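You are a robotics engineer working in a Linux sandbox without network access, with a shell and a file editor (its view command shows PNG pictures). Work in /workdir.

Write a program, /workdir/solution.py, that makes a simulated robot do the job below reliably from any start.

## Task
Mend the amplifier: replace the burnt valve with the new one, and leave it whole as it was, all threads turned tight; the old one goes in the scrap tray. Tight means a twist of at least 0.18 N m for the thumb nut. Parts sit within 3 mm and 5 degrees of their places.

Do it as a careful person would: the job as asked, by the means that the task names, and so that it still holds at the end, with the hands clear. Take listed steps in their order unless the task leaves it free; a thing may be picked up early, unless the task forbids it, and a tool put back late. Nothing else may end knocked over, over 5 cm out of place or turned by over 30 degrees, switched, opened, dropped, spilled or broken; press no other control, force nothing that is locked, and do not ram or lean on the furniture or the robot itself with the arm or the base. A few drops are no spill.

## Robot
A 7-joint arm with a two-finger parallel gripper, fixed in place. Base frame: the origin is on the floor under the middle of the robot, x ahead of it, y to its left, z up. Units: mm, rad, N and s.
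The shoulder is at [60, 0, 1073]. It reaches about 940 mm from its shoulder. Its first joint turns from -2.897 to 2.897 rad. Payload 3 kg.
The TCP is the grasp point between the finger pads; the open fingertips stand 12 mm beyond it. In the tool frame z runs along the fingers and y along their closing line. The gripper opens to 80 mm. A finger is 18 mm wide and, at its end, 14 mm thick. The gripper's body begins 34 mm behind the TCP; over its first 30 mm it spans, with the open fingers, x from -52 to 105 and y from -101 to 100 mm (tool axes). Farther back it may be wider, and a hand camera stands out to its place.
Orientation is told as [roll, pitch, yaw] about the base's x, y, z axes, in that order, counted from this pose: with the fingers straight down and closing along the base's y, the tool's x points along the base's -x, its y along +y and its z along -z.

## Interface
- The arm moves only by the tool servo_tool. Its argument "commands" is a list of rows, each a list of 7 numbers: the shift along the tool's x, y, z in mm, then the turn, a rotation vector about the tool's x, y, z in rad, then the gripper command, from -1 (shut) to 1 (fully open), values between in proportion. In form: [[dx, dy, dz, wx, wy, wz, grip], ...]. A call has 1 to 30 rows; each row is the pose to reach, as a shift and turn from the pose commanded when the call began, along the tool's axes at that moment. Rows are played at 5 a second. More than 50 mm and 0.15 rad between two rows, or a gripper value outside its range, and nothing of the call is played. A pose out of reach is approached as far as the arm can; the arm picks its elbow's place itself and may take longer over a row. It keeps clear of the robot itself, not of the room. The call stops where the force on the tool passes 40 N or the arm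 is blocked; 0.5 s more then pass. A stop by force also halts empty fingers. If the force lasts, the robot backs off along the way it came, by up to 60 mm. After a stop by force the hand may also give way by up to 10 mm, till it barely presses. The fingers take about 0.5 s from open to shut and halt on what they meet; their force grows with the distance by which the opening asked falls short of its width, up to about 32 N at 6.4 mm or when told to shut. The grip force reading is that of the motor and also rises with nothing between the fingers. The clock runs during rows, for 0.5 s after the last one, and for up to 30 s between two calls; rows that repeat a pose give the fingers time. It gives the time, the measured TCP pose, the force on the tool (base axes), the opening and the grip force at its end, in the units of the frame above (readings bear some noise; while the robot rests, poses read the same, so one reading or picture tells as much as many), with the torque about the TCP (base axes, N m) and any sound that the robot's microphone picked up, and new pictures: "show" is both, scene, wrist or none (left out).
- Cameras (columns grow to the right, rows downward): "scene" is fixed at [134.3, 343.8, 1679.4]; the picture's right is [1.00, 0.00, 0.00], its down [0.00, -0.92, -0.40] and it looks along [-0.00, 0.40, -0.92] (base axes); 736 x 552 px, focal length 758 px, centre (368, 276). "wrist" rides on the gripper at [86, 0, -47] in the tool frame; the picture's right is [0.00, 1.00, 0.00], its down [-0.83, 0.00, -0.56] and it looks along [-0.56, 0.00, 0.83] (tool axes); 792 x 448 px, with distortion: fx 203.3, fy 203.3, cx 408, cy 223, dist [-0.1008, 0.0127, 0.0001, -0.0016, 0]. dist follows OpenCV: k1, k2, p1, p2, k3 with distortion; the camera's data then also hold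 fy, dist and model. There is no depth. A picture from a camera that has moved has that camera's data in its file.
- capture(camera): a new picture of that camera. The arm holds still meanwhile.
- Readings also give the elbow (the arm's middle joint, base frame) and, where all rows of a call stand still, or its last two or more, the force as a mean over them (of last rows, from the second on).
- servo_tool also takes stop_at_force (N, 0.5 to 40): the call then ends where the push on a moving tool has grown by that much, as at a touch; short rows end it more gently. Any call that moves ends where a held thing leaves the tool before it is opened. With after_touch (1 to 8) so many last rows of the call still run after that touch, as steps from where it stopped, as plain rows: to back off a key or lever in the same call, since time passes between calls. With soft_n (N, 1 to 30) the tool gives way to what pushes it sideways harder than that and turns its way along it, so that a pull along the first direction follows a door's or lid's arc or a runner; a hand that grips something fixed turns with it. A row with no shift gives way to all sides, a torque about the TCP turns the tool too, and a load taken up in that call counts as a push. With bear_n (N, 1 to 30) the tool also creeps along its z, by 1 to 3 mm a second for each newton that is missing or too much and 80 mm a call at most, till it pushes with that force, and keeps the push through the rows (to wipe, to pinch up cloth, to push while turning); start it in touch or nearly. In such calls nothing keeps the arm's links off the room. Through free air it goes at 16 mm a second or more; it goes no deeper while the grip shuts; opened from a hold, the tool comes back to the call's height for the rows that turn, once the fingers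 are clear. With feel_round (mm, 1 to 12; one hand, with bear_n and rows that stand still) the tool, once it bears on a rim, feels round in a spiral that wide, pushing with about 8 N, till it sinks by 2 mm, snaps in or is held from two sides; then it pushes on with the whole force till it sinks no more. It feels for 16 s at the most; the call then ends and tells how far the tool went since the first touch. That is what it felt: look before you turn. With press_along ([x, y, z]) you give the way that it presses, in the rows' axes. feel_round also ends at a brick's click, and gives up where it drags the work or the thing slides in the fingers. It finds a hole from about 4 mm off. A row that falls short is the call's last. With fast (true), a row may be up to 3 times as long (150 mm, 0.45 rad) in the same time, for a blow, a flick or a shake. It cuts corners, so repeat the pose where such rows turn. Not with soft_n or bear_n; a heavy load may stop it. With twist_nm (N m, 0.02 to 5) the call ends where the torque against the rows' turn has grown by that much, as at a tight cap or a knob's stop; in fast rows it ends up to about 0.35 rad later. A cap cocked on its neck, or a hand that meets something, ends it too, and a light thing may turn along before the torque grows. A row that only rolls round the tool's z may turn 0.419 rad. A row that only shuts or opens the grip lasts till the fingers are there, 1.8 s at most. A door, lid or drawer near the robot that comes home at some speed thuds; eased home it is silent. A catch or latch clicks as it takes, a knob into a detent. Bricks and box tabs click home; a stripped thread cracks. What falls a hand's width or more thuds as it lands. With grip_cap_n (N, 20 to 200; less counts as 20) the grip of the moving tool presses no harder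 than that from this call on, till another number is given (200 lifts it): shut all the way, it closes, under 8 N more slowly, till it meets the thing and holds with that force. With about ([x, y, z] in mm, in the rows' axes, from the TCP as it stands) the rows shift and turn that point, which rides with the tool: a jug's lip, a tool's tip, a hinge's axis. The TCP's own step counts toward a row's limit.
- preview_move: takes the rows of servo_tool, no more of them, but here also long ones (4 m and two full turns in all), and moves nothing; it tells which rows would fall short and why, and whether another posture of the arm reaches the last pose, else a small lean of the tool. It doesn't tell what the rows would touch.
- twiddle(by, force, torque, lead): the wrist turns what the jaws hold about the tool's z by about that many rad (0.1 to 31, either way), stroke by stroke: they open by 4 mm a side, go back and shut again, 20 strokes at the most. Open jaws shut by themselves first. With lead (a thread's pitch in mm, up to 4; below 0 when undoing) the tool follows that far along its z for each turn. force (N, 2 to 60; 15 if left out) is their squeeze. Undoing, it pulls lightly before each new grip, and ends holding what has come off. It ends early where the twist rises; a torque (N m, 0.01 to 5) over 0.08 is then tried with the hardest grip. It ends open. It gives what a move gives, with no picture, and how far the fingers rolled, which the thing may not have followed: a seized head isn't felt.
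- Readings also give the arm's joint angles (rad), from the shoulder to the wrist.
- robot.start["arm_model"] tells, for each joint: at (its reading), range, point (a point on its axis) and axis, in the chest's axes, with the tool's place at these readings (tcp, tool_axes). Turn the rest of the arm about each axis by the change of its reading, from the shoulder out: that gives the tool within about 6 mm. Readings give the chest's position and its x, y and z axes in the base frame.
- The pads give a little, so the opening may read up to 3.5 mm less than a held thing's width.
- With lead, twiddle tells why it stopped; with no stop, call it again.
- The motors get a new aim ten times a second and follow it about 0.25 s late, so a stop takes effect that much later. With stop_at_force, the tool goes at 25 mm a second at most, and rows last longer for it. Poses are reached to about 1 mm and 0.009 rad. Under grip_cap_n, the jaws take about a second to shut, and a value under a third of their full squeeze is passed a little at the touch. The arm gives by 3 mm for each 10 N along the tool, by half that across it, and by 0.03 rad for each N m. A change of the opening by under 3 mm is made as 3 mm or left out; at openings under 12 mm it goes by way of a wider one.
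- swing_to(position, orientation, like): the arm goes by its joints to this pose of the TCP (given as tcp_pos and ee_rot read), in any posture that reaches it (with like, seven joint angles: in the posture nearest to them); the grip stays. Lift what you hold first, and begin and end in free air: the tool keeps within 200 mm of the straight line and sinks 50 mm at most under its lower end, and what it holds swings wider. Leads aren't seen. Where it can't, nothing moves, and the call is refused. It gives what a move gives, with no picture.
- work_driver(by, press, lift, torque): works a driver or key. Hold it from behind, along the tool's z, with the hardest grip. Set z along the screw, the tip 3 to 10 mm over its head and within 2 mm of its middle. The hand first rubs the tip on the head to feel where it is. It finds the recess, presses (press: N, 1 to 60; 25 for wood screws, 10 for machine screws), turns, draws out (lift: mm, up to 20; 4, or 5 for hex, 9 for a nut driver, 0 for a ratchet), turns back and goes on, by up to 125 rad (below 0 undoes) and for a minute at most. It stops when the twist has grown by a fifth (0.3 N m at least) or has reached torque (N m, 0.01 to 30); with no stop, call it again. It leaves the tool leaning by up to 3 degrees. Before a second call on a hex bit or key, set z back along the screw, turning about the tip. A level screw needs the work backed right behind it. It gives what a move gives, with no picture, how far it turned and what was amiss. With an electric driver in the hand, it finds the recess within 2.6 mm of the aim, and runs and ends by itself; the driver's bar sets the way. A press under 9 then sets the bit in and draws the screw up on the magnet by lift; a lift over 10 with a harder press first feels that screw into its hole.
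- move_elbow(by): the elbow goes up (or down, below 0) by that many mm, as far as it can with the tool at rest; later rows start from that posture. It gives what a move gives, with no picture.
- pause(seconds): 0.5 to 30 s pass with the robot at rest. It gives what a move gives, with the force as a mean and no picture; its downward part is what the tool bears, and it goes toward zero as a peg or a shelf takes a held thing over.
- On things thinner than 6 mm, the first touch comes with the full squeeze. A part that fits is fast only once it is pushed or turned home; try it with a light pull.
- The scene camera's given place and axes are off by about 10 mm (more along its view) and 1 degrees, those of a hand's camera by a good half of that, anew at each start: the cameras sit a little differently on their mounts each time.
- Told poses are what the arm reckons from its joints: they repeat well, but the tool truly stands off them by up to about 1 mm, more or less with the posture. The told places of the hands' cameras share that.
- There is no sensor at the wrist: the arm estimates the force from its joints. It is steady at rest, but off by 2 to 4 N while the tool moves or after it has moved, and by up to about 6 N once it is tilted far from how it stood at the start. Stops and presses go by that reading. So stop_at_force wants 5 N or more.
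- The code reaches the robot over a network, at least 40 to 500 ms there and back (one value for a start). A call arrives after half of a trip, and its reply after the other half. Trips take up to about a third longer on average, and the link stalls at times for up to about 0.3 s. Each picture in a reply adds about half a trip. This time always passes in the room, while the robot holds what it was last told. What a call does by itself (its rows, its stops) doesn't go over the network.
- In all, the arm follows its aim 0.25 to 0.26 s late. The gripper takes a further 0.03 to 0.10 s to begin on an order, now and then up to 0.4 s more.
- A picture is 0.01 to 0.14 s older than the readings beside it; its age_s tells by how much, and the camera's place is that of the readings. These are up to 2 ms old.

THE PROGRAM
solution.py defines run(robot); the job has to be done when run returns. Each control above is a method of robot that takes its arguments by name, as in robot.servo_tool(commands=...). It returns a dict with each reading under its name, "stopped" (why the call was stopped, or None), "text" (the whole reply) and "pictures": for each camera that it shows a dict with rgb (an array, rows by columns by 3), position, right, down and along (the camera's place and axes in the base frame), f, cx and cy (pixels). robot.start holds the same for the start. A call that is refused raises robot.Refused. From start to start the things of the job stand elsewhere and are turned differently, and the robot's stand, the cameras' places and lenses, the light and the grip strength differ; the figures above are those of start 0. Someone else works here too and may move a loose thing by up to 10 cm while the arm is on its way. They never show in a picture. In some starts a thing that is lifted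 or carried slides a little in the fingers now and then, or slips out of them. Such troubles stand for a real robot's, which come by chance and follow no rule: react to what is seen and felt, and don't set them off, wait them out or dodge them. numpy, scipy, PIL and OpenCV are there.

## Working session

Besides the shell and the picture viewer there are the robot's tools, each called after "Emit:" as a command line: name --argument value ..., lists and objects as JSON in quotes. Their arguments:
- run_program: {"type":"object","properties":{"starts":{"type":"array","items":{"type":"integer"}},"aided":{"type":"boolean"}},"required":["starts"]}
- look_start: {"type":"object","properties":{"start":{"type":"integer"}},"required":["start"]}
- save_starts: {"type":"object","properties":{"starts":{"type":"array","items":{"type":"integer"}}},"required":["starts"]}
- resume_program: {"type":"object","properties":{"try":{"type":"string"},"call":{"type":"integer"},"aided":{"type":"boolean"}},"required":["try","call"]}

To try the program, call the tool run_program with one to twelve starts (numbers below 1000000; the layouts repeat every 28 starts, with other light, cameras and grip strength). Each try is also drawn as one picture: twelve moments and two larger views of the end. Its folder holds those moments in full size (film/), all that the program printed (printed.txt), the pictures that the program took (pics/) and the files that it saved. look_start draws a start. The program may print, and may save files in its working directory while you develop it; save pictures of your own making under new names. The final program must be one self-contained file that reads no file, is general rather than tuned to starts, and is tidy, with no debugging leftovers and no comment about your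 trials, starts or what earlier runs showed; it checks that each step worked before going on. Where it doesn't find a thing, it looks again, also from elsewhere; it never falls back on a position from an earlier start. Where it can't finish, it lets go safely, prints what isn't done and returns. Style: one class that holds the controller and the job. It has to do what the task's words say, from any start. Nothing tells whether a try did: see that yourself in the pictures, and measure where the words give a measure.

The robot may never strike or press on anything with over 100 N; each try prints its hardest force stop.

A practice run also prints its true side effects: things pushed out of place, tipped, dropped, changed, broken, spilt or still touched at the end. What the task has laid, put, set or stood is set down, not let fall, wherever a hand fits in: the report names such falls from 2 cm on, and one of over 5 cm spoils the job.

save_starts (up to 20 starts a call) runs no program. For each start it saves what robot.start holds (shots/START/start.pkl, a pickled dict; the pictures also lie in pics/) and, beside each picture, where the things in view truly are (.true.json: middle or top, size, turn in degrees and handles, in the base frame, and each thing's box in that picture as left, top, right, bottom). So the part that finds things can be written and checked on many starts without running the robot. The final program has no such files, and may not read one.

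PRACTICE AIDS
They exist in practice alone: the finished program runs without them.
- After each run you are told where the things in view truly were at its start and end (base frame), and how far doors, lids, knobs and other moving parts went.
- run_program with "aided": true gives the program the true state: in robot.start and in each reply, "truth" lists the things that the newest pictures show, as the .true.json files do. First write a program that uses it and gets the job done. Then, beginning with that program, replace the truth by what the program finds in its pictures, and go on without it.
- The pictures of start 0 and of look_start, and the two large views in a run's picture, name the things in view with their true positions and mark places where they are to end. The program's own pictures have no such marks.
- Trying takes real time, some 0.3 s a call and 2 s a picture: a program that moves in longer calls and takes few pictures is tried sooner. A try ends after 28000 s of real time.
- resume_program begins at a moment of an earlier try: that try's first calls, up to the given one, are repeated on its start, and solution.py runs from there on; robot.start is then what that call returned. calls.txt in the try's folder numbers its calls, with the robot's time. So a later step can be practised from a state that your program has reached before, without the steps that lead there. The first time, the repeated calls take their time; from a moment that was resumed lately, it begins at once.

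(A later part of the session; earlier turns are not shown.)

```bash
cd /workdir; ls; wc -l dev/p1.py dev/p2.py dev/p3.py; cat dev/build.sh; cat dev/p1.py
```

```text
dev
pics
runs
shots
solution.py
start0
v
  257 dev/p1.py
  216 dev/p2.py
 1105 dev/p3.py
 1578 total
#!/bin/bash
cd /workdir; cat dev/p1.py dev/p2.py dev/p3.py > dev/sol.py
if [ "$1" = final ]; then cp dev/sol.py solution.py; else cat dev/sol.py dev/wrap.py $1 > solution.py; fi
python -c "import solution" && wc -l dev/sol.py
"""Replaces the amplifier's burnt valve.

Units are mm, rad and N. Poses are 4 x 4 matrices. Once the amplifier is found, all work is done in
its frame: the origin is on the bench under the stud, x to the right, y to the back and z up.
"""
import itertools
import math
from types import SimpleNamespace

import cv2
import numpy as np
from numpy.linalg import inv, norm
from scipy.ndimage import uniform_filter1d
from scipy.spatial.transform import Rotation

DARK, YELLOW, RED, WOOD, BEIGE = (-1 / 3, -1 / 3, -1 / 3), (.5, .5, -1), (1, -.5, -.5), (1, 0, -1), (.5, .5, -.7)


def shift(x=0., y=0., z=0.):
    pose = np.eye(4)
    pose[:3, 3] = x, y, z
    return pose


def turn(x=0., y=0., z=0.):
    pose = np.eye(4)
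    pose[:3, :3] = cv2.Rodrigues(np.array([x, y, z], float))[0]
    return pose


def motion(six):
    return shift(*six[:3]) @ turn(*six[3:6])


def rotvec(pose):
    return Rotation.from_matrix(pose[:3, :3]).as_rotvec()


def carry(pose, points):
    return np.asarray(points, float) @ pose[:3, :3].T + pose[:3, 3]


def block(x, y, z, pose=np.eye(4)):
    """A box with the given extents along the axes of a pose."""
    low, high = np.sort(np.array([x, y, z], float)).T
    return SimpleNamespace(pose=pose @ shift(*(low + high) / 2), half=(high - low) / 2)


def placed(pose, blocks):
    return [SimpleNamespace(pose=pose @ b.pose, half=b.half) for b in blocks]


def corners(box):
    return carry(box.pose, box.half * list(itertools.product((-1, 1), repeat=3)))


def lathe(*profile):
    """The vertices of a round solid, from (radius, height) pairs."""
    angle = np.linspace(0, 2 * math.pi, 48, endpoint=False)
    return np.vstack([np.c_[r * np.cos(angle), r * np.sin(angle), np.full(48, z)] for r, z in profile])


def hidden(points, blocks, margin):
    """Which points, given in a camera's frame, lie behind one of the boxes."""
    covered = np.zeros(len(points), bool)
    for box in blocks:
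        back = inv(box.pose)
        eye = back[:3, 3]
        ray = carry(back, points) - eye + 1e-9
        near, far = (-box.half - margin - eye) / ray, (box.half + margin - eye) / ray
        enter, leave = np.minimum(near, far).max(1), np.maximum(near, far).min(1)
        covered |= (enter < leave) & (leave > 0) & (enter < 1 - 4 * (margin + 1) / norm(ray, axis=1))
    return covered


def project(view, points):
    """The pixels of points given in the camera's frame."""
    k1, k2, p1, p2, k3 = view.dist
    x, y = (points[:, :2] / np.maximum(points[:, 2:], 1)).T
    r = x * x + y * y
    gain = 1 + r * (k1 + r * (k2 + r * k3))
    bent = np.c_[x * gain + 2 * p1 * x * y + p2 * (r + 2 * x * x), y * gain + p1 * (r + 2 * y * y) + 2 * p2 * x * y]
    return bent * view.focal + view.centre


def in_frame(view, pixels):
    return ((pixels > 2) & (pixels < np.array(view.rgb.shape[1::-1]) - 3)).all(-1)


def colours(view, pixels):
    """The colours at an array (rows, columns, 2) of pixel positions."""
    return cv2.remap(view.rgb, pixels.astype(np.float32), None, cv2.INTER_LINEAR, borderMode=cv2.BORDER_REPLICATE)


def outline(view, pose, solid, blockers):
    """Points along the silhouette of a convex solid, their pixels, outward normals and whether they are in sight."""
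    seen = carry(pose, solid)
    flat = seen[:, :2] / np.maximum(seen[:, 2:], 1) * view.focal
    ring = cv2.convexHull(flat.astype(np.float32), returnPoints=False).ravel()
    ring = np.r_[ring, ring[0]]
    run = np.r_[0, np.cumsum(norm(np.diff(project(view, seen[ring]).clip(-500, 1500), axis=0), axis=1))]
    stations = np.linspace(0, run[-1], int(np.clip(run[-1] / 2, 12, 300)), endpoint=False)
    points, ahead = (np.stack([np.interp(stations + step, run, axis) for axis in solid[ring].T], 1) for step in (0, .3))
    seen = carry(pose, points)
    pixels = project(view, seen)
    tangent = project(view, carry(pose, ahead)) - pixels
    free = in_frame(view, pixels) & (seen[:, 2] > 5) & ~hidden(seen, view.hand, 3)
    free &= ~hidden(seen, placed(pose, blockers), 1)
    return points, pixels, tangent[:, ::-1] * [1, -1] / (norm(tangent, axis=1, keepdims=True) + 1e-9), free


def find_edges(view, pixels, normals, tint, reach):
    """How far along each normal the nearest strong edge lies, and its contrast.

    The tint weighs red, green and blue so that the inside scores higher than the outside;
    without one, any change of colour counts.
    """
    steps = np.arange(-reach - 1.5, reach + 1.6, .5)
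    profile = colours(view, pixels[:, None] + normals[:, None] * steps[:, None])
    profile = uniform_filter1d(profile, 3, axis=0, mode='wrap')
    drop = profile[:, :-4] + profile[:, 1:-3] - profile[:, 3:-1] - profile[:, 4:]
    response = norm(drop, axis=2) / 3.5 if tint is None else drop @ np.array(tint) / 2
    level = uniform_filter1d(profile.max(2), 5, axis=1)[:, 2:-2] + 20 if tint == DARK else 1
    steps = steps[2:-2]
    peak = (response[:, 1:-1] >= response[:, :-2]) & (response[:, 1:-1] >= response[:, 2:])
    score = peak * np.sqrt((response / level)[:, 1:-1].clip(0)) * np.exp(-.5 * (steps[1:-1] / reach) ** 2)
    rows, best = np.arange(len(pixels)), score.argmax(1) + 1
    before, top, after = (response[rows, best + k] for k in (-1, 0, 1))
    offset = steps[best] + .25 * np.clip((after - before) / (2 * top - before - after + 1e-6), -1, 1)
    return offset, top * (score.max(1) > 0)


def fit_outlines(views, pose_in, faces, spread, reaches, blockers=()):
    """Adjusts parameters till a model's outlines lie on the edges in the views.

    pose_in(x, view) is the model's pose in the view's camera frame, faces are (solid, tint) pairs,
    spread is how far each parameter is expected from 0 and reaches are the search ranges in pixels.
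    Returns the parameters and the share of the visible outline that lies on an edge.
    """
    spread = np.array(spread, float)
    x = np.zeros(len(spread))
    for reach in reaches:
        marks = []
        for view in views:
            pose = pose_in(x, view)
            for solid, tint in faces:
                points, pixels, normals, free = outline(view, pose, solid, blockers)
                offset, contrast = find_edges(view, pixels, normals, tint, reach)
                goal = (pixels * normals).sum(1) + offset
                marks.append((view, points[free], normals[free], goal[free], ((contrast[free] - 3) / 12).clip(0, 1)))
        weight = np.concatenate([mark[4] for mark in marks])
        if weight.sum() < 8:
            return x, 0.

        def misses(trial):
            poses = {id(view): pose_in(trial, view) for view in views}
            return np.concatenate([(project(view, carry(poses[id(view)], points)) * normals).sum(1) - goal
                                   for view, points, normals, goal, _ in marks])

        for _ in range(4):
            miss = misses(x)
            slope = np.stack([(misses(x + step) - miss) * 100 for step in np.diag(spread) / 100], 1)
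            trust = weight / (1 + (miss / (reach / 4)) ** 2)
            x = x - spread * np.linalg.solve((slope.T * trust) @ slope + np.eye(len(x)),
                                             slope.T @ (trust * miss) + x / spread)
    return x, float(np.mean((abs(miss) < 1) & (weight > .2)))


def search_outlines(views, pose, trials, faces, blockers=()):
    """Of many trial poses near a model's pose, the one whose outlines run best along edges in the views."""
    support = np.zeros(len(trials))
    for view, (solid, tint) in itertools.product(views, faces):
        points, _, normals, free = outline(view, view.eye @ pose, solid, blockers)
        if free.sum() > 3:
            some = np.flatnonzero(free)[::math.ceil(free.sum() / 40)]
            seen = (view.eye @ trials @ np.c_[points[some], np.ones(len(some))].T)[:, :3].transpose(0, 2, 1)
            pixels = project(view, seen.reshape(-1, 3)).reshape(len(trials), -1, 2)
            across = normals[some] * max(1.3, 1.2 * view.focal[0] / norm(seen.mean((0, 1))))
            drop = np.log((colours(view, pixels - across) + 15) / (colours(view, pixels + across) + 15))
            support += np.tanh((norm(drop, axis=2) / 1.7 if tint is None else drop @ np.array(tint)) / .3).mean(1)
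    return trials[support.argmax()]


def jiggles(pivot, step=2., turn_step=.05):
    """A grid of small motions in the x-y plane of a pose, turning about its origin."""
    shifts = np.array([shift(x * step, y * step) for x in range(-5, 6) for y in range(-5, 6)])
    turns = np.array([turn(z=k * turn_step) for k in range(-7, 8)])
    return pivot @ (shifts[:, None] @ turns).reshape(-1, 4, 4) @ inv(pivot)


def ground_plan(view, height, area, cell):
    """The picture laid on a level plane, the plane's points, and which of them the camera sees."""
    x, y = np.meshgrid(np.arange(*area[0], cell), np.arange(*area[1], cell))
    points = np.stack([x, y, np.full(x.shape, height)], -1)
    seen = carry(view.eye, points.reshape(-1, 3))
    pixels = project(view, seen)
    valid = in_frame(view, pixels) & (seen[:, 2] > 5) & ~hidden(seen, view.hand, 3)
    return colours(view, pixels.reshape(*x.shape, 2)), points, valid.reshape(x.shape)


def shade(rgb, tint):
    """One value per pixel: the darkness, or how strongly the tint's colour shows."""
    if tint == DARK:
        return -np.log(2 * rgb.max(-1) - rgb.min(-1) + 20)
    if tint == RED:
        return (rgb[..., 0] - 1.9 * rgb[..., 1]).clip(0) / (rgb.max(-1) + 25)
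    return (np.minimum(rgb[..., 0], 1.3 * rgb[..., 1]) - 1.15 * rgb[..., 2]).clip(0) / (rgb.max(-1) + 25)


def slopes(image):
    return np.nan_to_num(np.stack(np.gradient(image), -1))


def match_plan(image, valid, patches, yaws, cell, noise):
    """Scores a pattern of (x range, y range, value) patches at every cell of a plan, by its values and
    by the direction of its edges. Returns the best score and its yaw for each cell."""
    def correlate(a, b):
        return cv2.filter2D(a.astype(np.float32), -1, b.astype(np.float32), borderType=cv2.BORDER_CONSTANT)

    size = int(max(math.hypot(max(map(abs, x)), max(map(abs, y))) for x, y, _ in patches) / cell) + 1
    grid = np.mgrid[-size:size + 1, -size:size + 1] * cell
    edges = slopes(np.where(valid, image, np.nan))
    edges /= norm(edges, axis=2, keepdims=True) + noise / 3
    image = (image - np.median(image[valid])).clip(-noise) * valid
    scores = []
    for yaw in yaws:
        u, v = grid[1] * math.cos(yaw) + grid[0] * math.sin(yaw), grid[0] * math.cos(yaw) - grid[1] * math.sin(yaw)
        pattern = np.full(u.shape, np.nan)
        for (x0, x1), (y0, y1), value in patches:
            pattern[(u >= x0) & (u <= x1) & (v >= y0) & (v <= y1)] = value
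        share, rim = np.isfinite(pattern) / np.isfinite(pattern).sum(), slopes(pattern)
        rim /= norm(rim, axis=2, keepdims=True) + .05
        pattern = np.nan_to_num((pattern - np.nanmean(pattern)) / np.nanstd(pattern))
        variance = correlate(image ** 2, share) - correlate(image, share) ** 2
        values = correlate(image, share * pattern) / np.sqrt(variance.clip(0) + noise ** 2)
        directions = sum(correlate(edges[..., k], rim[..., k]) for k in (0, 1)) / norm(rim, axis=2).sum()
        scores.append(np.sqrt(values.clip(0) * directions.clip(0)) * valid)
    return np.max(scores, 0), np.asarray(yaws)[np.argmax(scores, 0)]


def peaks(score, count, least):
    """The cells of the highest separate maxima."""
    rows, columns = np.nonzero((score >= cv2.dilate(score, np.ones((15, 15), np.uint8))) & (score > least))
    return [(rows[k], columns[k]) for k in np.argsort(-score[rows, columns])[:count]]


def likeness(view, pose, solids, tint):
    """How well a model, painted as (convex solid, value) pairs in their order, matches a tint round it in a view."""
    hulls = [cv2.convexHull(project(view, carry(view.eye @ pose, solid)).astype(np.float32)) for solid, _ in solids]
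    corner = np.vstack(hulls).min(0)[0].round() - 6
    columns, rows = (np.vstack(hulls).max(0)[0] - corner + 6).astype(int).clip(max=200)
    painted = np.zeros((rows, columns), np.uint8)
    for hull, (_, value) in zip(hulls, solids):
        cv2.fillConvexPoly(painted, ((hull - corner) * 16).astype(np.int32), 255 * value, cv2.LINE_AA, 4)
    seen = shade(colours(view, np.stack(np.meshgrid(range(columns), range(rows)), -1) + corner), tint)
    seen = seen.clip(max=np.median(seen[painted > 200]) * .8)
    return np.mean((seen - seen.mean()) * (painted - painted.mean())) / (seen.std() * painted.std() + 1e-6)
```

```bash
cd /workdir; cat dev/p2.py; cat dev/inject.py; cat dev/wrap.py
```

```text
def skin(blocks, spacing):
    """Points spread over the faces of boxes."""
    clouds = []
    for box in blocks:
        axes = [np.linspace(-1, 1, int(2 * half / spacing) + 2) for half in box.half]
        grid = np.stack(np.meshgrid(*axes), -1).reshape(-1, 3)
        clouds.append(carry(box.pose, grid[abs(grid).max(1) == 1] * box.half))
    return np.vstack(clouds)


def clearance(points, blocks):
    """The least distance from points to boxes, negative inside one."""
    least = 99.
    for box in blocks:
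        outside = abs(carry(inv(box.pose), points)) - box.half
        outside = outside[outside.max(1) < max(least, 0)]
        if len(outside):
            least = min(least, (norm(outside.clip(0), axis=1) + outside.max(1).clip(max=0)).min())
    return least


def rod(radius, heights):
    """Boxes that together nearly fill an upright cylinder."""
    return [block((-.87 * radius, .87 * radius), (-radius / 2, radius / 2), heights, turn(z=k * math.pi / 3))
            for k in range(3)]


def between_pads(pose):
    """A part's pose in the tool frame, once the flat pads have centred and squared it."""
    y, z = (0, math.copysign(1, pose[1, 1]), 0), pose[:3, 2] * (1, 0, 1) / norm(pose[[0, 2], 2])
    squared = shift(pose[0, 3], 0, pose[2, 3])
    squared[:3, :3] = np.c_[np.cross(y, z), y, z]
    return squared


def upright_tilt(pose):
    """The tilt of the hand at which a part stands upright, from the part's pose in the tool frame."""
    return math.atan2(pose[0, 2], -pose[2, 2])


def overhead(x, y, z, yaw, tilt=0.):
    """A tool pose with the fingers down and the camera looking toward yaw."""
    return shift(x, y, z) @ turn(z=yaw) @ turn(y=tilt) @ FINGERS_DOWN


def valve_grip(at, slope=0., short=0., roll=0., flip=0):
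    """A tool pose across a valve, that far from its foot and short of its axis. The fingers slope toward the foot,
    and the camera is on the dome's side unless the hand is flipped."""
    return (shift(z=at) @ turn(z=math.pi + roll) @ shift(x=short) @ turn(y=-math.pi / 2 - slope)
            @ turn(z=flip * math.pi))


def finger_blocks(opening):
    return [block((-9, 9), (side * (opening / 2 + inner), side * (opening / 2 + outer)), z) for side in (-1, 1)
            for inner, outer, z in ((0, 14, (-10, FINGERTIP)), (2, 23, (-22, -10)), (6, 31, (-34, -22)))]


def hand_points(opening):
    return np.vstack([skin(finger_blocks(opening), 4), HAND_BODY])


def lying(x, y, floor, yaw):
    """The pose of a valve on its side."""
    return shift(x, y, floor + VALVE.level) @ turn(z=yaw) @ VALVE.rest


def brownness(view, pose):
    """The ratio of red to blue in a valve's glass, against that of the whole picture."""
    seen = view.eye @ pose
    across = np.cross(seen[:3, 2], seen[:3, 3])
    glass = [carry(seen, (0, 0, z)) + across * k / norm(across) for z in range(44, 72, 2) for k in range(-6, 7, 3)]
    inside, whole = (np.median((rgb[..., 0] + 8) / (rgb[..., 2] + 8))
                     for rgb in (colours(view, project(view, np.array(glass))[None]), view.rgb))
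    return inside / whole


def amplifier_likeness(view, poses):
    """How well the dark and light patches of the amplifier match a view, for each of some poses."""
    points, darkness = AMPLIFIER_SHADES[:, :3], AMPLIFIER_SHADES[:, 3]
    seen = shade(colours(view, np.array([project(view, carry(view.eye @ pose, points)) for pose in poses])), DARK)
    return seen @ (darkness - darkness.mean()) / len(darkness) / darkness.std() / np.sqrt(seen.var(1) + .01)


def nut_solids(seen):
    """The nut as a camera sees it, given its pose in the camera's frame: brass, with the nearer end of its bore."""
    return [(KNURL, 1), (COLLAR, 1), (lathe((2.4, 16 if seen[:3, 2] @ seen[:3, 3] < 0 else 0)), 0)]


def middle(name, pose):
    """The point by which a thing's place is reckoned."""
    return (pose @ inv(PARTS[name].rest))[:3, 3]


def leeway(points, area):
    """How far the points stay inside a level area."""
    low, high = np.transpose(area)
    return min((points[:, :2] - low).min(), (high - points[:, :2]).min())


FINGERS_DOWN = turn(y=math.pi)
CAMERA_AT, FINGERTIP = (86, 0, -47), 12
PALM = block((-52, 6), (-101, 101), (-110, -37))
HAND_BODY = np.vstack([
    skin([block((-54, 34), (-103, 103), (-70, -32)), block((34, 110), (-24, 24), (-70, -32))], 10),
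    skin([block((-54, 34), (-103, 103), (-110, -70)), block((-55, 55), (-55, 55), (-230, -110))], 25)])
TILT_RANGE = (-.5, .87)  # how far the hand can tilt with its fingertips on the bench
MAST = (-159, 180)  # where the robot's own mast stands, in the base frame
LOOKOUT, UPRIGHT = (-.3, 0, 2.1, 0, 1.3, 0), (-.1, 0, .4, 0, .3, 0)  # postures, without the first joint

# The amplifier and its surroundings.
DECK, CAGE_TOP, CRUISE = 58, 150, 290
SOCKET = shift(36, 0, 47)
SEATS = {'nut': shift(z=CAGE_TOP), 'cage': shift(z=DECK), 'burnt valve': SOCKET, 'new valve': SOCKET}
THREAD_PITCH, THREAD_LENGTH, TIGHT = .8, 5.5, .18
THREAD_ANGLE = THREAD_LENGTH / THREAD_PITCH * math.tau
DECK_AREA = ((-135, 135), (-38, 122))
CHASSIS = block(*DECK_AREA, (0, DECK))
AMPLIFIER = [CHASSIS, block((2, 60), (-56, -38), (0, 44)),
             block((64, 118), (64, 112), (DECK, 106)), block((-124, -54), (62, 114), (DECK, 120)),
             block((-14, 14), (74, 102), (DECK, 110)), block((-50, -22), (-14, 14), (DECK, 128))]
STUD = block((-2.5, 2.5), (-2.5, 2.5), (DECK, 163))
BENCH = block((-700, 900), (-210, 500), (-60, 0))
NEIGHBOURS = block((465, 900), (-210, 300), (0, 50))
FREE_BENCH = ((-165, 430), (-195, 115))
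SEARCH_AREA = ((-200, 480), (-240, 200))

# Places for the hand camera: x, y, z, yaw and, for some, tilt.
OVERVIEW, FRONT_VIEW = (0, -150, 370, 1.57), (0, -250, 250, 1.57, -.5)
BENCH_VIEWS = [(20, -130, 300, 1.57), (290, -130, 300, 1.57)]
SPARE_VIEWS = [(150, -200, 280, 1.57), (340, 20, 280, 3.), (-110, -120, 280, .6), (90, 40, 320, 3.75),
               (-70, 50, 310, -.7)]
CALIBRATION_VIEWS = [(-110, -70, 290, .3), FRONT_VIEW, (120, -30, 290, 3.), (80, 60, 310, 3.9),
                     (-30, -20, 310, 1.57, .35), (-70, 50, 310, -.7)] + BENCH_VIEWS

# How the hand holds the parts, and the room that it needs at the tray and at a lying valve.
NUT_HOLD, CAGE_HOLD, VALVE_HOLD = 17, 77, valve_grip(65, .14)
TRAY_ROOM = skin([block((-80, 80), (-60, 60), (0, 55)), block((-70, 70), (-110, 110), (50, 120)),
                  block((-150, 150), (-35, 35), (50, 120))], 15)
VALVE_ROOM = np.vstack([carry(hold, hand_points(44)[::3]) for hold in (VALVE_HOLD, valve_grip(45, flip=1))])

# Holds on the loose nut, each with a cost: the plain ones, and for tight corners those with the very tips or a lean.
NUT_HOLDS = ([(overhead(0, 0, NUT_HOLD, 0, tilt), 0) for tilt in (*TILT_RANGE, -.25, 0, .3, .65)]
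             + [(overhead(math.copysign(9, tilt), 0, NUT_HOLD, 0, tilt), 25) for tilt in (*TILT_RANGE, .65)]
             + [(overhead(0, 0, NUT_HOLD + 1, 0) @ turn(x=lean), 15) for lean in (-.13, .13)])
MOST_SKEW = .28  # how far the nut's axis may lean toward a finger for the pads to square it

# Holds on a lying valve, each with a cost: those fit for the socket, others that lift it, and those on its crown.
READY_HOLDS = [(valve_grip(at, slope, 1.5), abs(at - 63) / 8 + abs(slope - .14) * 10)
               for at in (60, 63, 66, 69) for slope in (.08, .14)]
LIFTING_HOLDS, CROWN_HOLDS = (
    [(valve_grip(at, slope, short, roll, flip), abs(at - 45) / 20 + abs(slope) * 4 + abs(roll) * 10)
     for at in (21, 40, 47, 54, 61, 68, 75) for slope in (-.45, -.3, -.15, 0, .15, .3, .45) for flip in (0, 1)
     for short, roll in depths] for depths in ([(3, 0), (6, -.15), (6, .15)], [(17, 0), (10, -.35), (10, .35)]))

VALVE_BASE, VALVE_PLATE = (lathe((16, 11), (16, 32)), DARK), (lathe((8.5, 40), (8.5, 74)), DARK)
VALVE_DOME = (lathe((14.3, 77), *[(14.3 * math.cos(a), 80 + 12 * math.sin(a)) for a in np.linspace(0, 1.5, 8)]), None)
KNURL, COLLAR = lathe((12.4, 6), (12.4, 16)), lathe((6.7, 0), (6.7, 6))
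NUT_RESTS = [(0, 11), (math.pi, 5), (.65, 12.3), (math.pi / 2, 12.4)]  # tilt, and height of the knurl's middle
CAGE_BLOCK = block((-60, 60), (-27, 27), (0, 92))
HOLDER_BLOCK = block((-30, 30), (-30, 30), (0, 18))

# A thing fills its blocks and shows the outlines of its faces, unless its core hides them. From above it shows
# a pattern in its tint, at a level over what it rests on; rest is its pose seen from the pattern's middle.
# Standoffs say how far above and beside it the camera goes for a close look. Grip is the opening asked to hold it:
# only a little under its width, so that the fingers can't fling it away should it slip. Loose is the opening that
# goes round it, and berth is the place near which it is best set aside.
VALVE = SimpleNamespace(
    grip=21, blocks=[block((-10, 10), (-10, 10), (0, 11)), block((-14, 14), (-15, 15), (11, 91))],
    faces=[VALVE_BASE, VALVE_PLATE, VALVE_DOME], standoffs=[(210, 45), (260, 45)],
    core=rod(14.5, (12, 31)) + rod(7, (33, 76)) + rod(12.5, (78, 84)),
    tint=DARK, level=15.5, rest=turn(y=math.pi / 2 + .035) @ shift(z=-40.5), yaws=np.radians(range(0, 360, 10)),
    pattern=[((-44, 56), (-23, 23), 0), ((-38, -29), (-9, 9), .45), ((-10, 35), (-13.5, 13.5), .25),
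             ((-30, -8), (-16, 16), 1), ((-8, 36), (-10, 10), .55), ((-7, -1), (-6, 6), .3)])
NUT = SimpleNamespace(
    grip=20.5, loose=38, berth=(90, -120), blocks=[block((-11, 11), (-11, 11), (0, 16))], faces=[(KNURL, YELLOW)],
    core=[], standoffs=[(150, 100), (200, 125), (250, 145)], tint=YELLOW, level=11, rest=shift(z=-11), yaws=[0.],
    pattern=[((-21, 21), (-21, 21), 0), ((-13, 13), (-6, 6), 1), ((-6, 6), (-13, 13), 1), ((-10, 10), (-10, 10), 1)])
CAGE = SimpleNamespace(
    grip=50, loose=74, berth=(-90, -120), blocks=[CAGE_BLOCK], faces=[(corners(CAGE_BLOCK), DARK)], core=[],
    standoffs=[(205, 45)], tint=DARK, level=85, rest=shift(z=-85), yaws=np.radians(range(0, 180, 6)),
    pattern=[((-76, 76), (-42, 42), 0), ((-62, 62), (-29, 29), 1)])
TRAY = SimpleNamespace(
    blocks=[block((-75, 75), (-55, 55), (0, 2))] + [block((70 * k, 75 * k), (-55, 55), (0, 30)) for k in (-1, 1)]
    + [block((-75, 75), (50 * k, 55 * k), (0, 30)) for k in (-1, 1)],
    faces=[(np.vstack([lathe((13, 0), (14.5, 30)) + [60 * a, 40 * b, 0] for a in (-1, 1) for b in (-1, 1)]), RED)],
    core=[], standoffs=[(268, 45)], tint=RED, level=22, rest=shift(z=-22), yaws=np.radians(range(0, 180, 6)),
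    pattern=[((-90, 90), (-70, 70), 0), ((-75, 75), (-55, 55), 1)])
HOLDER = SimpleNamespace(
    blocks=[HOLDER_BLOCK], faces=[(corners(HOLDER_BLOCK), WOOD)], core=[],
    tint=WOOD, level=16, rest=shift(z=-16), yaws=np.radians(range(0, 90, 10)),
    pattern=[((-42, 42), (-42, 42), 0), ((-30, 30), (-30, 30), 1), ((-9, 9), (-9, 9), np.nan)])
PARTS = {'cage': CAGE, 'tray': TRAY, 'holder': HOLDER, 'new valve': VALVE, 'burnt valve': VALVE, 'nut': NUT}

# The outlines that show of a part between the fingers. The new valve's base is dark only on its top rim.
HELD_FACES = {'cage': CAGE.faces, 'nut': NUT.faces + [(lathe((2.4, 16)), DARK)],
              'burnt valve': [VALVE_BASE, VALVE_DOME], 'new valve': [(lathe((16, 31)), DARK), VALVE_DOME]}

# Ways in which a part may have slid between the fingers, in the tool frame.
VALVE_SLIDES = [turn(y=swing) @ shift(x, 0, z) for swing in (0, .45, .9, 1.35) for x in (0, -14) for z in (0, 12)]
SLIDES = {'cage': [shift(z=z) for z in (0, 12, 24)], 'nut': [shift()],
          'burnt valve': VALVE_SLIDES, 'new valve': VALVE_SLIDES}

# The closed amplifier as it shows in a picture: its outlines, and patches with their darkness.
CLOSED_CAGE = placed(shift(z=DECK), [CAGE_BLOCK])
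AMPLIFIER_FACES = [(KNURL + [0, 0, CAGE_TOP], YELLOW), (corners(CLOSED_CAGE[0]), DARK),
                   (corners(block(*DECK_AREA, (DECK, DECK))), None),
                   (corners(block((-135, 135), (-38, -38), (8, DECK))), BEIGE)]
AMPLIFIER_SHADES = np.array([
    (a, b, z, darkness) for x, y, z, darkness in (
        ((-55, 55), (18, 24), CAGE_TOP, 1), ((-55, 55), (-24, -18), CAGE_TOP, 1), ((-57, -30), (-24, 24), CAGE_TOP, 1),
        ((30, 57), (-24, 24), CAGE_TOP, 1), ((68, 114), (74, 100), 106, 1), ((-120, -58), (74, 100), 120, 1),
        ((85, 130), (-33, 30), DECK, 0), ((-130, -85), (-33, 30), DECK, 0), ((-50, -20), (108, 118), DECK, 0),
        ((25, 55), (108, 118), DECK, 0), ((-125, 125), (-38, -38), 50, -.3), ((-125, 125), (-90, -70), 0, -.2))
    for a in np.linspace(*x, 6) for b in np.linspace(*y, 3)])


# ======== practice-only: drop parts on purpose to exercise the recovery ========
_plain = _Rob.__getattr__
def _inject(s, name):
    call = _plain(s, name)
    def f(**kw):
        m = _ST.m
        key = m and m.held and (m.held, 'new valve' in m.fitted)
        if _ST.busy or name not in ('servo_tool', 'swing_to') or key not in _ST.plan or kw.get('stop_at_force') or kw.get('bear_n'): return call(**kw)
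        if name == 'servo_tool':
            way = np.array(kw['commands'][-1]); goal = m.tool @ motion(way[:6])
        else:
            goal = shift(*kw['position']); goal[:3, :3] = Rotation.from_euler('xyz', kw['orientation']).as_matrix(); goal = inv(m.frame) @ goal @ FINGERS_DOWN
        d = norm((goal - m.tool)[:3, 3])
        if d < _ST.plan[key]:
            _ST.plan[key] -= d; return call(**kw)
        _ST.busy = True
        way = inv(m.tool) @ goal; m.move(m.tool @ motion(np.r_[way[:3, 3], rotvec(way)] * _ST.plan.pop(key) / d))
        print('   DROP', m.held, 'load at', _f(m.load[:3, 3]), 'axis', _f(m.load[:3, 2])); _ST.notes.append(f'DROP {m.held} {_f(m.load[:3, 3], 0)}')
        keep = m.opening; m.jaws(m.reply['grip_width'] + 6); m.jaws(keep)
        _ST.busy = False
        return dict(m.reply, stopped='dropped')
    return f
_Rob.__getattr__ = _inject
_run = run
_ST.m = None; _ST.busy = False
_init = Mender.__init__
def _new(s, robot):
    _init(s, robot); _ST.m = s
    rng = np.random.default_rng(int(robot.start['pictures']['wrist']['rgb'].sum()))
    keys = [('nut', False), ('cage', False), ('burnt valve', False), ('new valve', False), ('cage', True), ('nut', True)]
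    _ST.plan = {keys[k]: rng.uniform(10, 400) for k in KEYS(rng)}
    print('PLAN', _ST.plan)
Mender.__init__ = _new
KEYS = lambda rng: [rng.choice([0, 5]), 2, 3]


# ======== practice-only logging ========
import pickle as _pk, traceback as _tb, time as _time
_Base = Mender
import builtins as _bi
def print(*a):
    _bi.print(*a); t = ' '.join(map(str, a))
    if any(k in t for k in ('Trouble', 'FAILED', 'thud', 'Not done')) and 'SUMMARY' not in t: _ST.notes.append(f'{_ST.calls}:' + t.strip()[-110:])
_fit = fit_outlines
_ST = SimpleNamespace(n=0, calls=0, tag='', truth={}, fits=[], save=True, touched=set(), snaps={}, notes=[], holding=lambda: None)
def _draw(view, pose, faces, blockers):
    ps = []
    for s, t in faces:
        P, px, n, f = outline(view, pose, s, blockers); ps.append(px[f])
    a = np.vstack(ps + [project(view, pose[None, :3, 3]).clip(5, 440)]); x0, y0 = np.maximum(a.min(0) - 25, 0).astype(int); x1, y1 = (a.max(0) + 25).astype(int)
    im = (255 * (view.rgb[y0:y1, x0:x1, ::-1] / 255) ** .7).astype(np.uint8); sc = 320 / max(im.shape[:2])
    im = cv2.resize(im, None, fx=sc, fy=sc, interpolation=cv2.INTER_CUBIC)
    for p in a: cv2.circle(im, tuple(np.round((p - [x0, y0] + .5) * sc - .5).astype(int).tolist()), 1, (0, 255, 0), -1)
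    out = np.zeros((322, 322, 3), np.uint8); out[:im.shape[0], :im.shape[1]] = im; return out
def fit_outlines(views, pose_in, faces, spread, reaches, blockers=()):
    x, share = _fit(views, pose_in, faces, spread, reaches, blockers)
    _ST.last = (views[-1], pose_in(x, views[-1]), faces, blockers, share) if views else None
    return x, share
class _Rob:
    def __init__(s, robot): s.r = robot; s.start = robot.start; s.Refused = robot.Refused; s.seen(robot.start)
    def seen(s, r):
        s.q = r.get('joint angles') or s.q
        for t in r.get('truth') or []:
            o = _ST.truth.get(t['name']); c = lambda t: np.array(t.get('centre', t.get('top')))
            if o and t['name'] != 'machine head' and norm(c(o) - c(t)) > 2.5 and t['name'] not in _ST.touched: print('   MOVED', t['name'], o['call'], c(o), '->', _ST.calls, c(t), t.get('yaw'), t.get('tilt'))
            if t['name'] != _ST.holding(): _ST.touched.discard(t['name'])
            _ST.truth[t['name']] = dict(t, call=_ST.calls)
        if _ST.holding(): _ST.touched.add(_ST.holding())
    def __getattr__(s, name):
        def f(**kw):
            try: r = getattr(s.r, name)(**kw)
            except s.Refused as e: _ST.calls += 1; print('   refused', name, e, 'from', s.q, 'to', kw.get('like') and _f(kw['like'], 2), kw.get('position') and _f(kw['position'])); raise
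            _ST.calls += 1; s.seen(r)
            extra = [l for l in r.get('text', '').split('\n') if 'heard' in l]
            st = r.get('stopped')
            if extra or (st and 'as much as was asked' not in st): print('   !', _ST.calls, name, st, extra, r.get('tcp_pos'), r.get('grip_width'))
            return r
        return f
_TN = {'nut': ('thumb nut', 8), 'cage': ('valve cage', 46), 'tray': ('scrap', 4), 'holder': ('valve holder', 9), 'new valve': ('new valve', 45.5), 'burnt valve': ('burnt valve', 45.5)}
def _f(a, n=1): return str(np.round(np.array(a, float), n).tolist()).replace(' ', '')
class Mender(_Base):
    def __init__(s, robot):
        super().__init__(_Rob(robot)); _ST.holding = lambda: s.held and _TN[s.held][0]; s.tiles = []; s.pics = []
    def note_held(s, name, p):
        super().note_held(name, p); _ST.touched.add(_TN[name][0])
    def err(s, name, pose):
        t = _ST.truth.get(_TN[name][0])
        if not t or t['call'] < _ST.calls - 1: return ''
        return f"err {_f(carry(pose, [0, 0, _TN[name][1]]) - carry(inv(s.frame), t.get('centre', t.get('top'))))} tilt {t.get('tilt')} vs {math.degrees(math.acos(min(1, pose[2, 2]))):.1f}"
    def tile(s, tag):
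        if _ST.last:
            im = _draw(*_ST.last[:4]); cv2.putText(im, f'{_ST.calls} {tag} {_ST.last[4]:.2f}', (3, 14), 0, .45, (0, 0, 255), 1); s.tiles.append(im)
    def look(s, *a, **k):
        v = super().look(*a, **k)
        s.pics.append(dict(call=_ST.calls, stack=[f.name for f in _tb.extract_stack()[-14:-1] if f.name != 'w'], view={**vars(v), 'rgb': v.rgb.astype(np.uint8)}, tool=s.tool, frame=s.frame, mount=s.mount, held=s.held, in_hand=s.in_hand, where=dict(s.where), width=s.reply['grip_width'], truth={k: t for k, t in _ST.truth.items() if t['call'] == _ST.calls}))
        return v
    def finish(s):
        _pk.dump(s.pics, open('pics.pkl', 'wb')); _pk.dump(_ST.snaps, open('snaps.pkl', 'wb'))
        if s.tiles:
            t = s.tiles + [np.zeros_like(s.tiles[0])] * (-len(s.tiles) % 6); cv2.imwrite('fits.png', np.vstack([np.hstack(t[i:i + 6]) for i in range(0, len(t), 6)]))
def _wrap(name, after=None):
    base = getattr(_Base, name, None)
    if base is None: return
    def w(s, *a, **k):
        if after is None: print(f"{_ST.calls} t{s.reply['time']:.0f} > {name} {[x for x in a if isinstance(x, str)]}")
        if after is None: _ST.snaps[_ST.calls] = _pk.dumps({k: v for k, v in vars(s).items() if k not in ('robot', 'tiles', 'pics', 'reply')})
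        before = s.in_hand
        if name in ('twiddle', 'nut_lifts'): _ST.touched.add('thumb nut')
        try: r = base(s, *a, **k)
        except RuntimeError:
            if name == 'confirm': s.tile('FAILED ' + a[0])
            raise
        if after: print('  ', _ST.calls, name, after(s, a, r, before))
        return r
    setattr(Mender, name, w)
for _n in 'find_amplifier plan_side unscrew_nut park take_cage locate search pull_valve scrap_valve take_valve shift_valve slide_valve lay_valve fit_valve take_nut fit_cage survey fit_nut tighten_nut recover'.split(): _wrap(_n)
def _ml(s, a, r, before):
    s.tile(s.held); d = s.in_hand @ inv(before)
    return f"{s.held} share {_ST.last[4]:.2f} moved {_f(d[:3, 3])} {_f(np.degrees(rotvec(d)))} w {s.reply['grip_width']} {s.err(s.held, s.load)}"
_wrap('measure_load', _ml)
def _do(s, a, r, b):
    s.tile('descend ' + a[0]); return f"{a[0]} share {_ST.last[4]:.2f} {s.err(a[0], s.where[a[0]])}"
_wrap('confirm', _do)
_wrap('spot', lambda s, a, r, b: f"{a[0]} {None if r is None else _f(r[:3, 3]) + ' ' + s.err(a[0], r)}")
_wrap('feel', lambda s, a, r, b: f"{r} at {_f(s.tool[:3, 3])} goal {_f(a[0][:3, 3])} F {s.reply['force']}")
_wrap('twiddle', lambda s, a, r, b: f"{_f(s.tool[:3, 3])} {r} w {s.reply['grip_width']}")
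_wrap('stroke', lambda s, a, r, b: f"mean {r.mean():.3f} max {r.max():.3f}")
_wrap('calibrate', lambda s, a, r, b: f"{r} share {_ST.last and _ST.last[4]:.2f} {s.err('cage', shift(z=DECK)) if 'valve cage' in _ST.truth else ''} mount {_f(s.mount[:3, 3])}")
_wrap('correct', lambda s, a, r, b: f"bias {_f(inv(s.frame)[:3, :3] @ s.bias[:3, 3])}")
_wrap('nut_lifts', lambda s, a, r, b: f"{r} {s.reply['force']}")
_wrap('settle_cage', lambda s, a, r, b: f"{r} {_f(s.tool[:3, 3])} goal {_f(a[0][:3, 3])}")
_wrap('push_valve', lambda s, a, r, b: f"{r} {_f(s.tool[:3, 3])} F {s.reply['force']}")
_wrap('let_go', lambda s, a, r, b: f"tool {_f(s.tool[:3, 3])}")
def run(robot):
    m = Mender(robot); t0 = _time.process_time()
    try: m.mend()
    except Exception: print('FAILED', _tb.format_exc())
    print('END calls', _ST.calls, 'time', m.reply['time'], 'cpu', round(_time.process_time() - t0), 'side', m.side and round(math.degrees(rotvec(m.side.seat)[2]) - 180), m.side and _f(m.side.joints, 2))
    m.finish(); print('\nSUMMARY', _ST.notes, 'fitted', sorted(m.fitted), m.scrapped)
```

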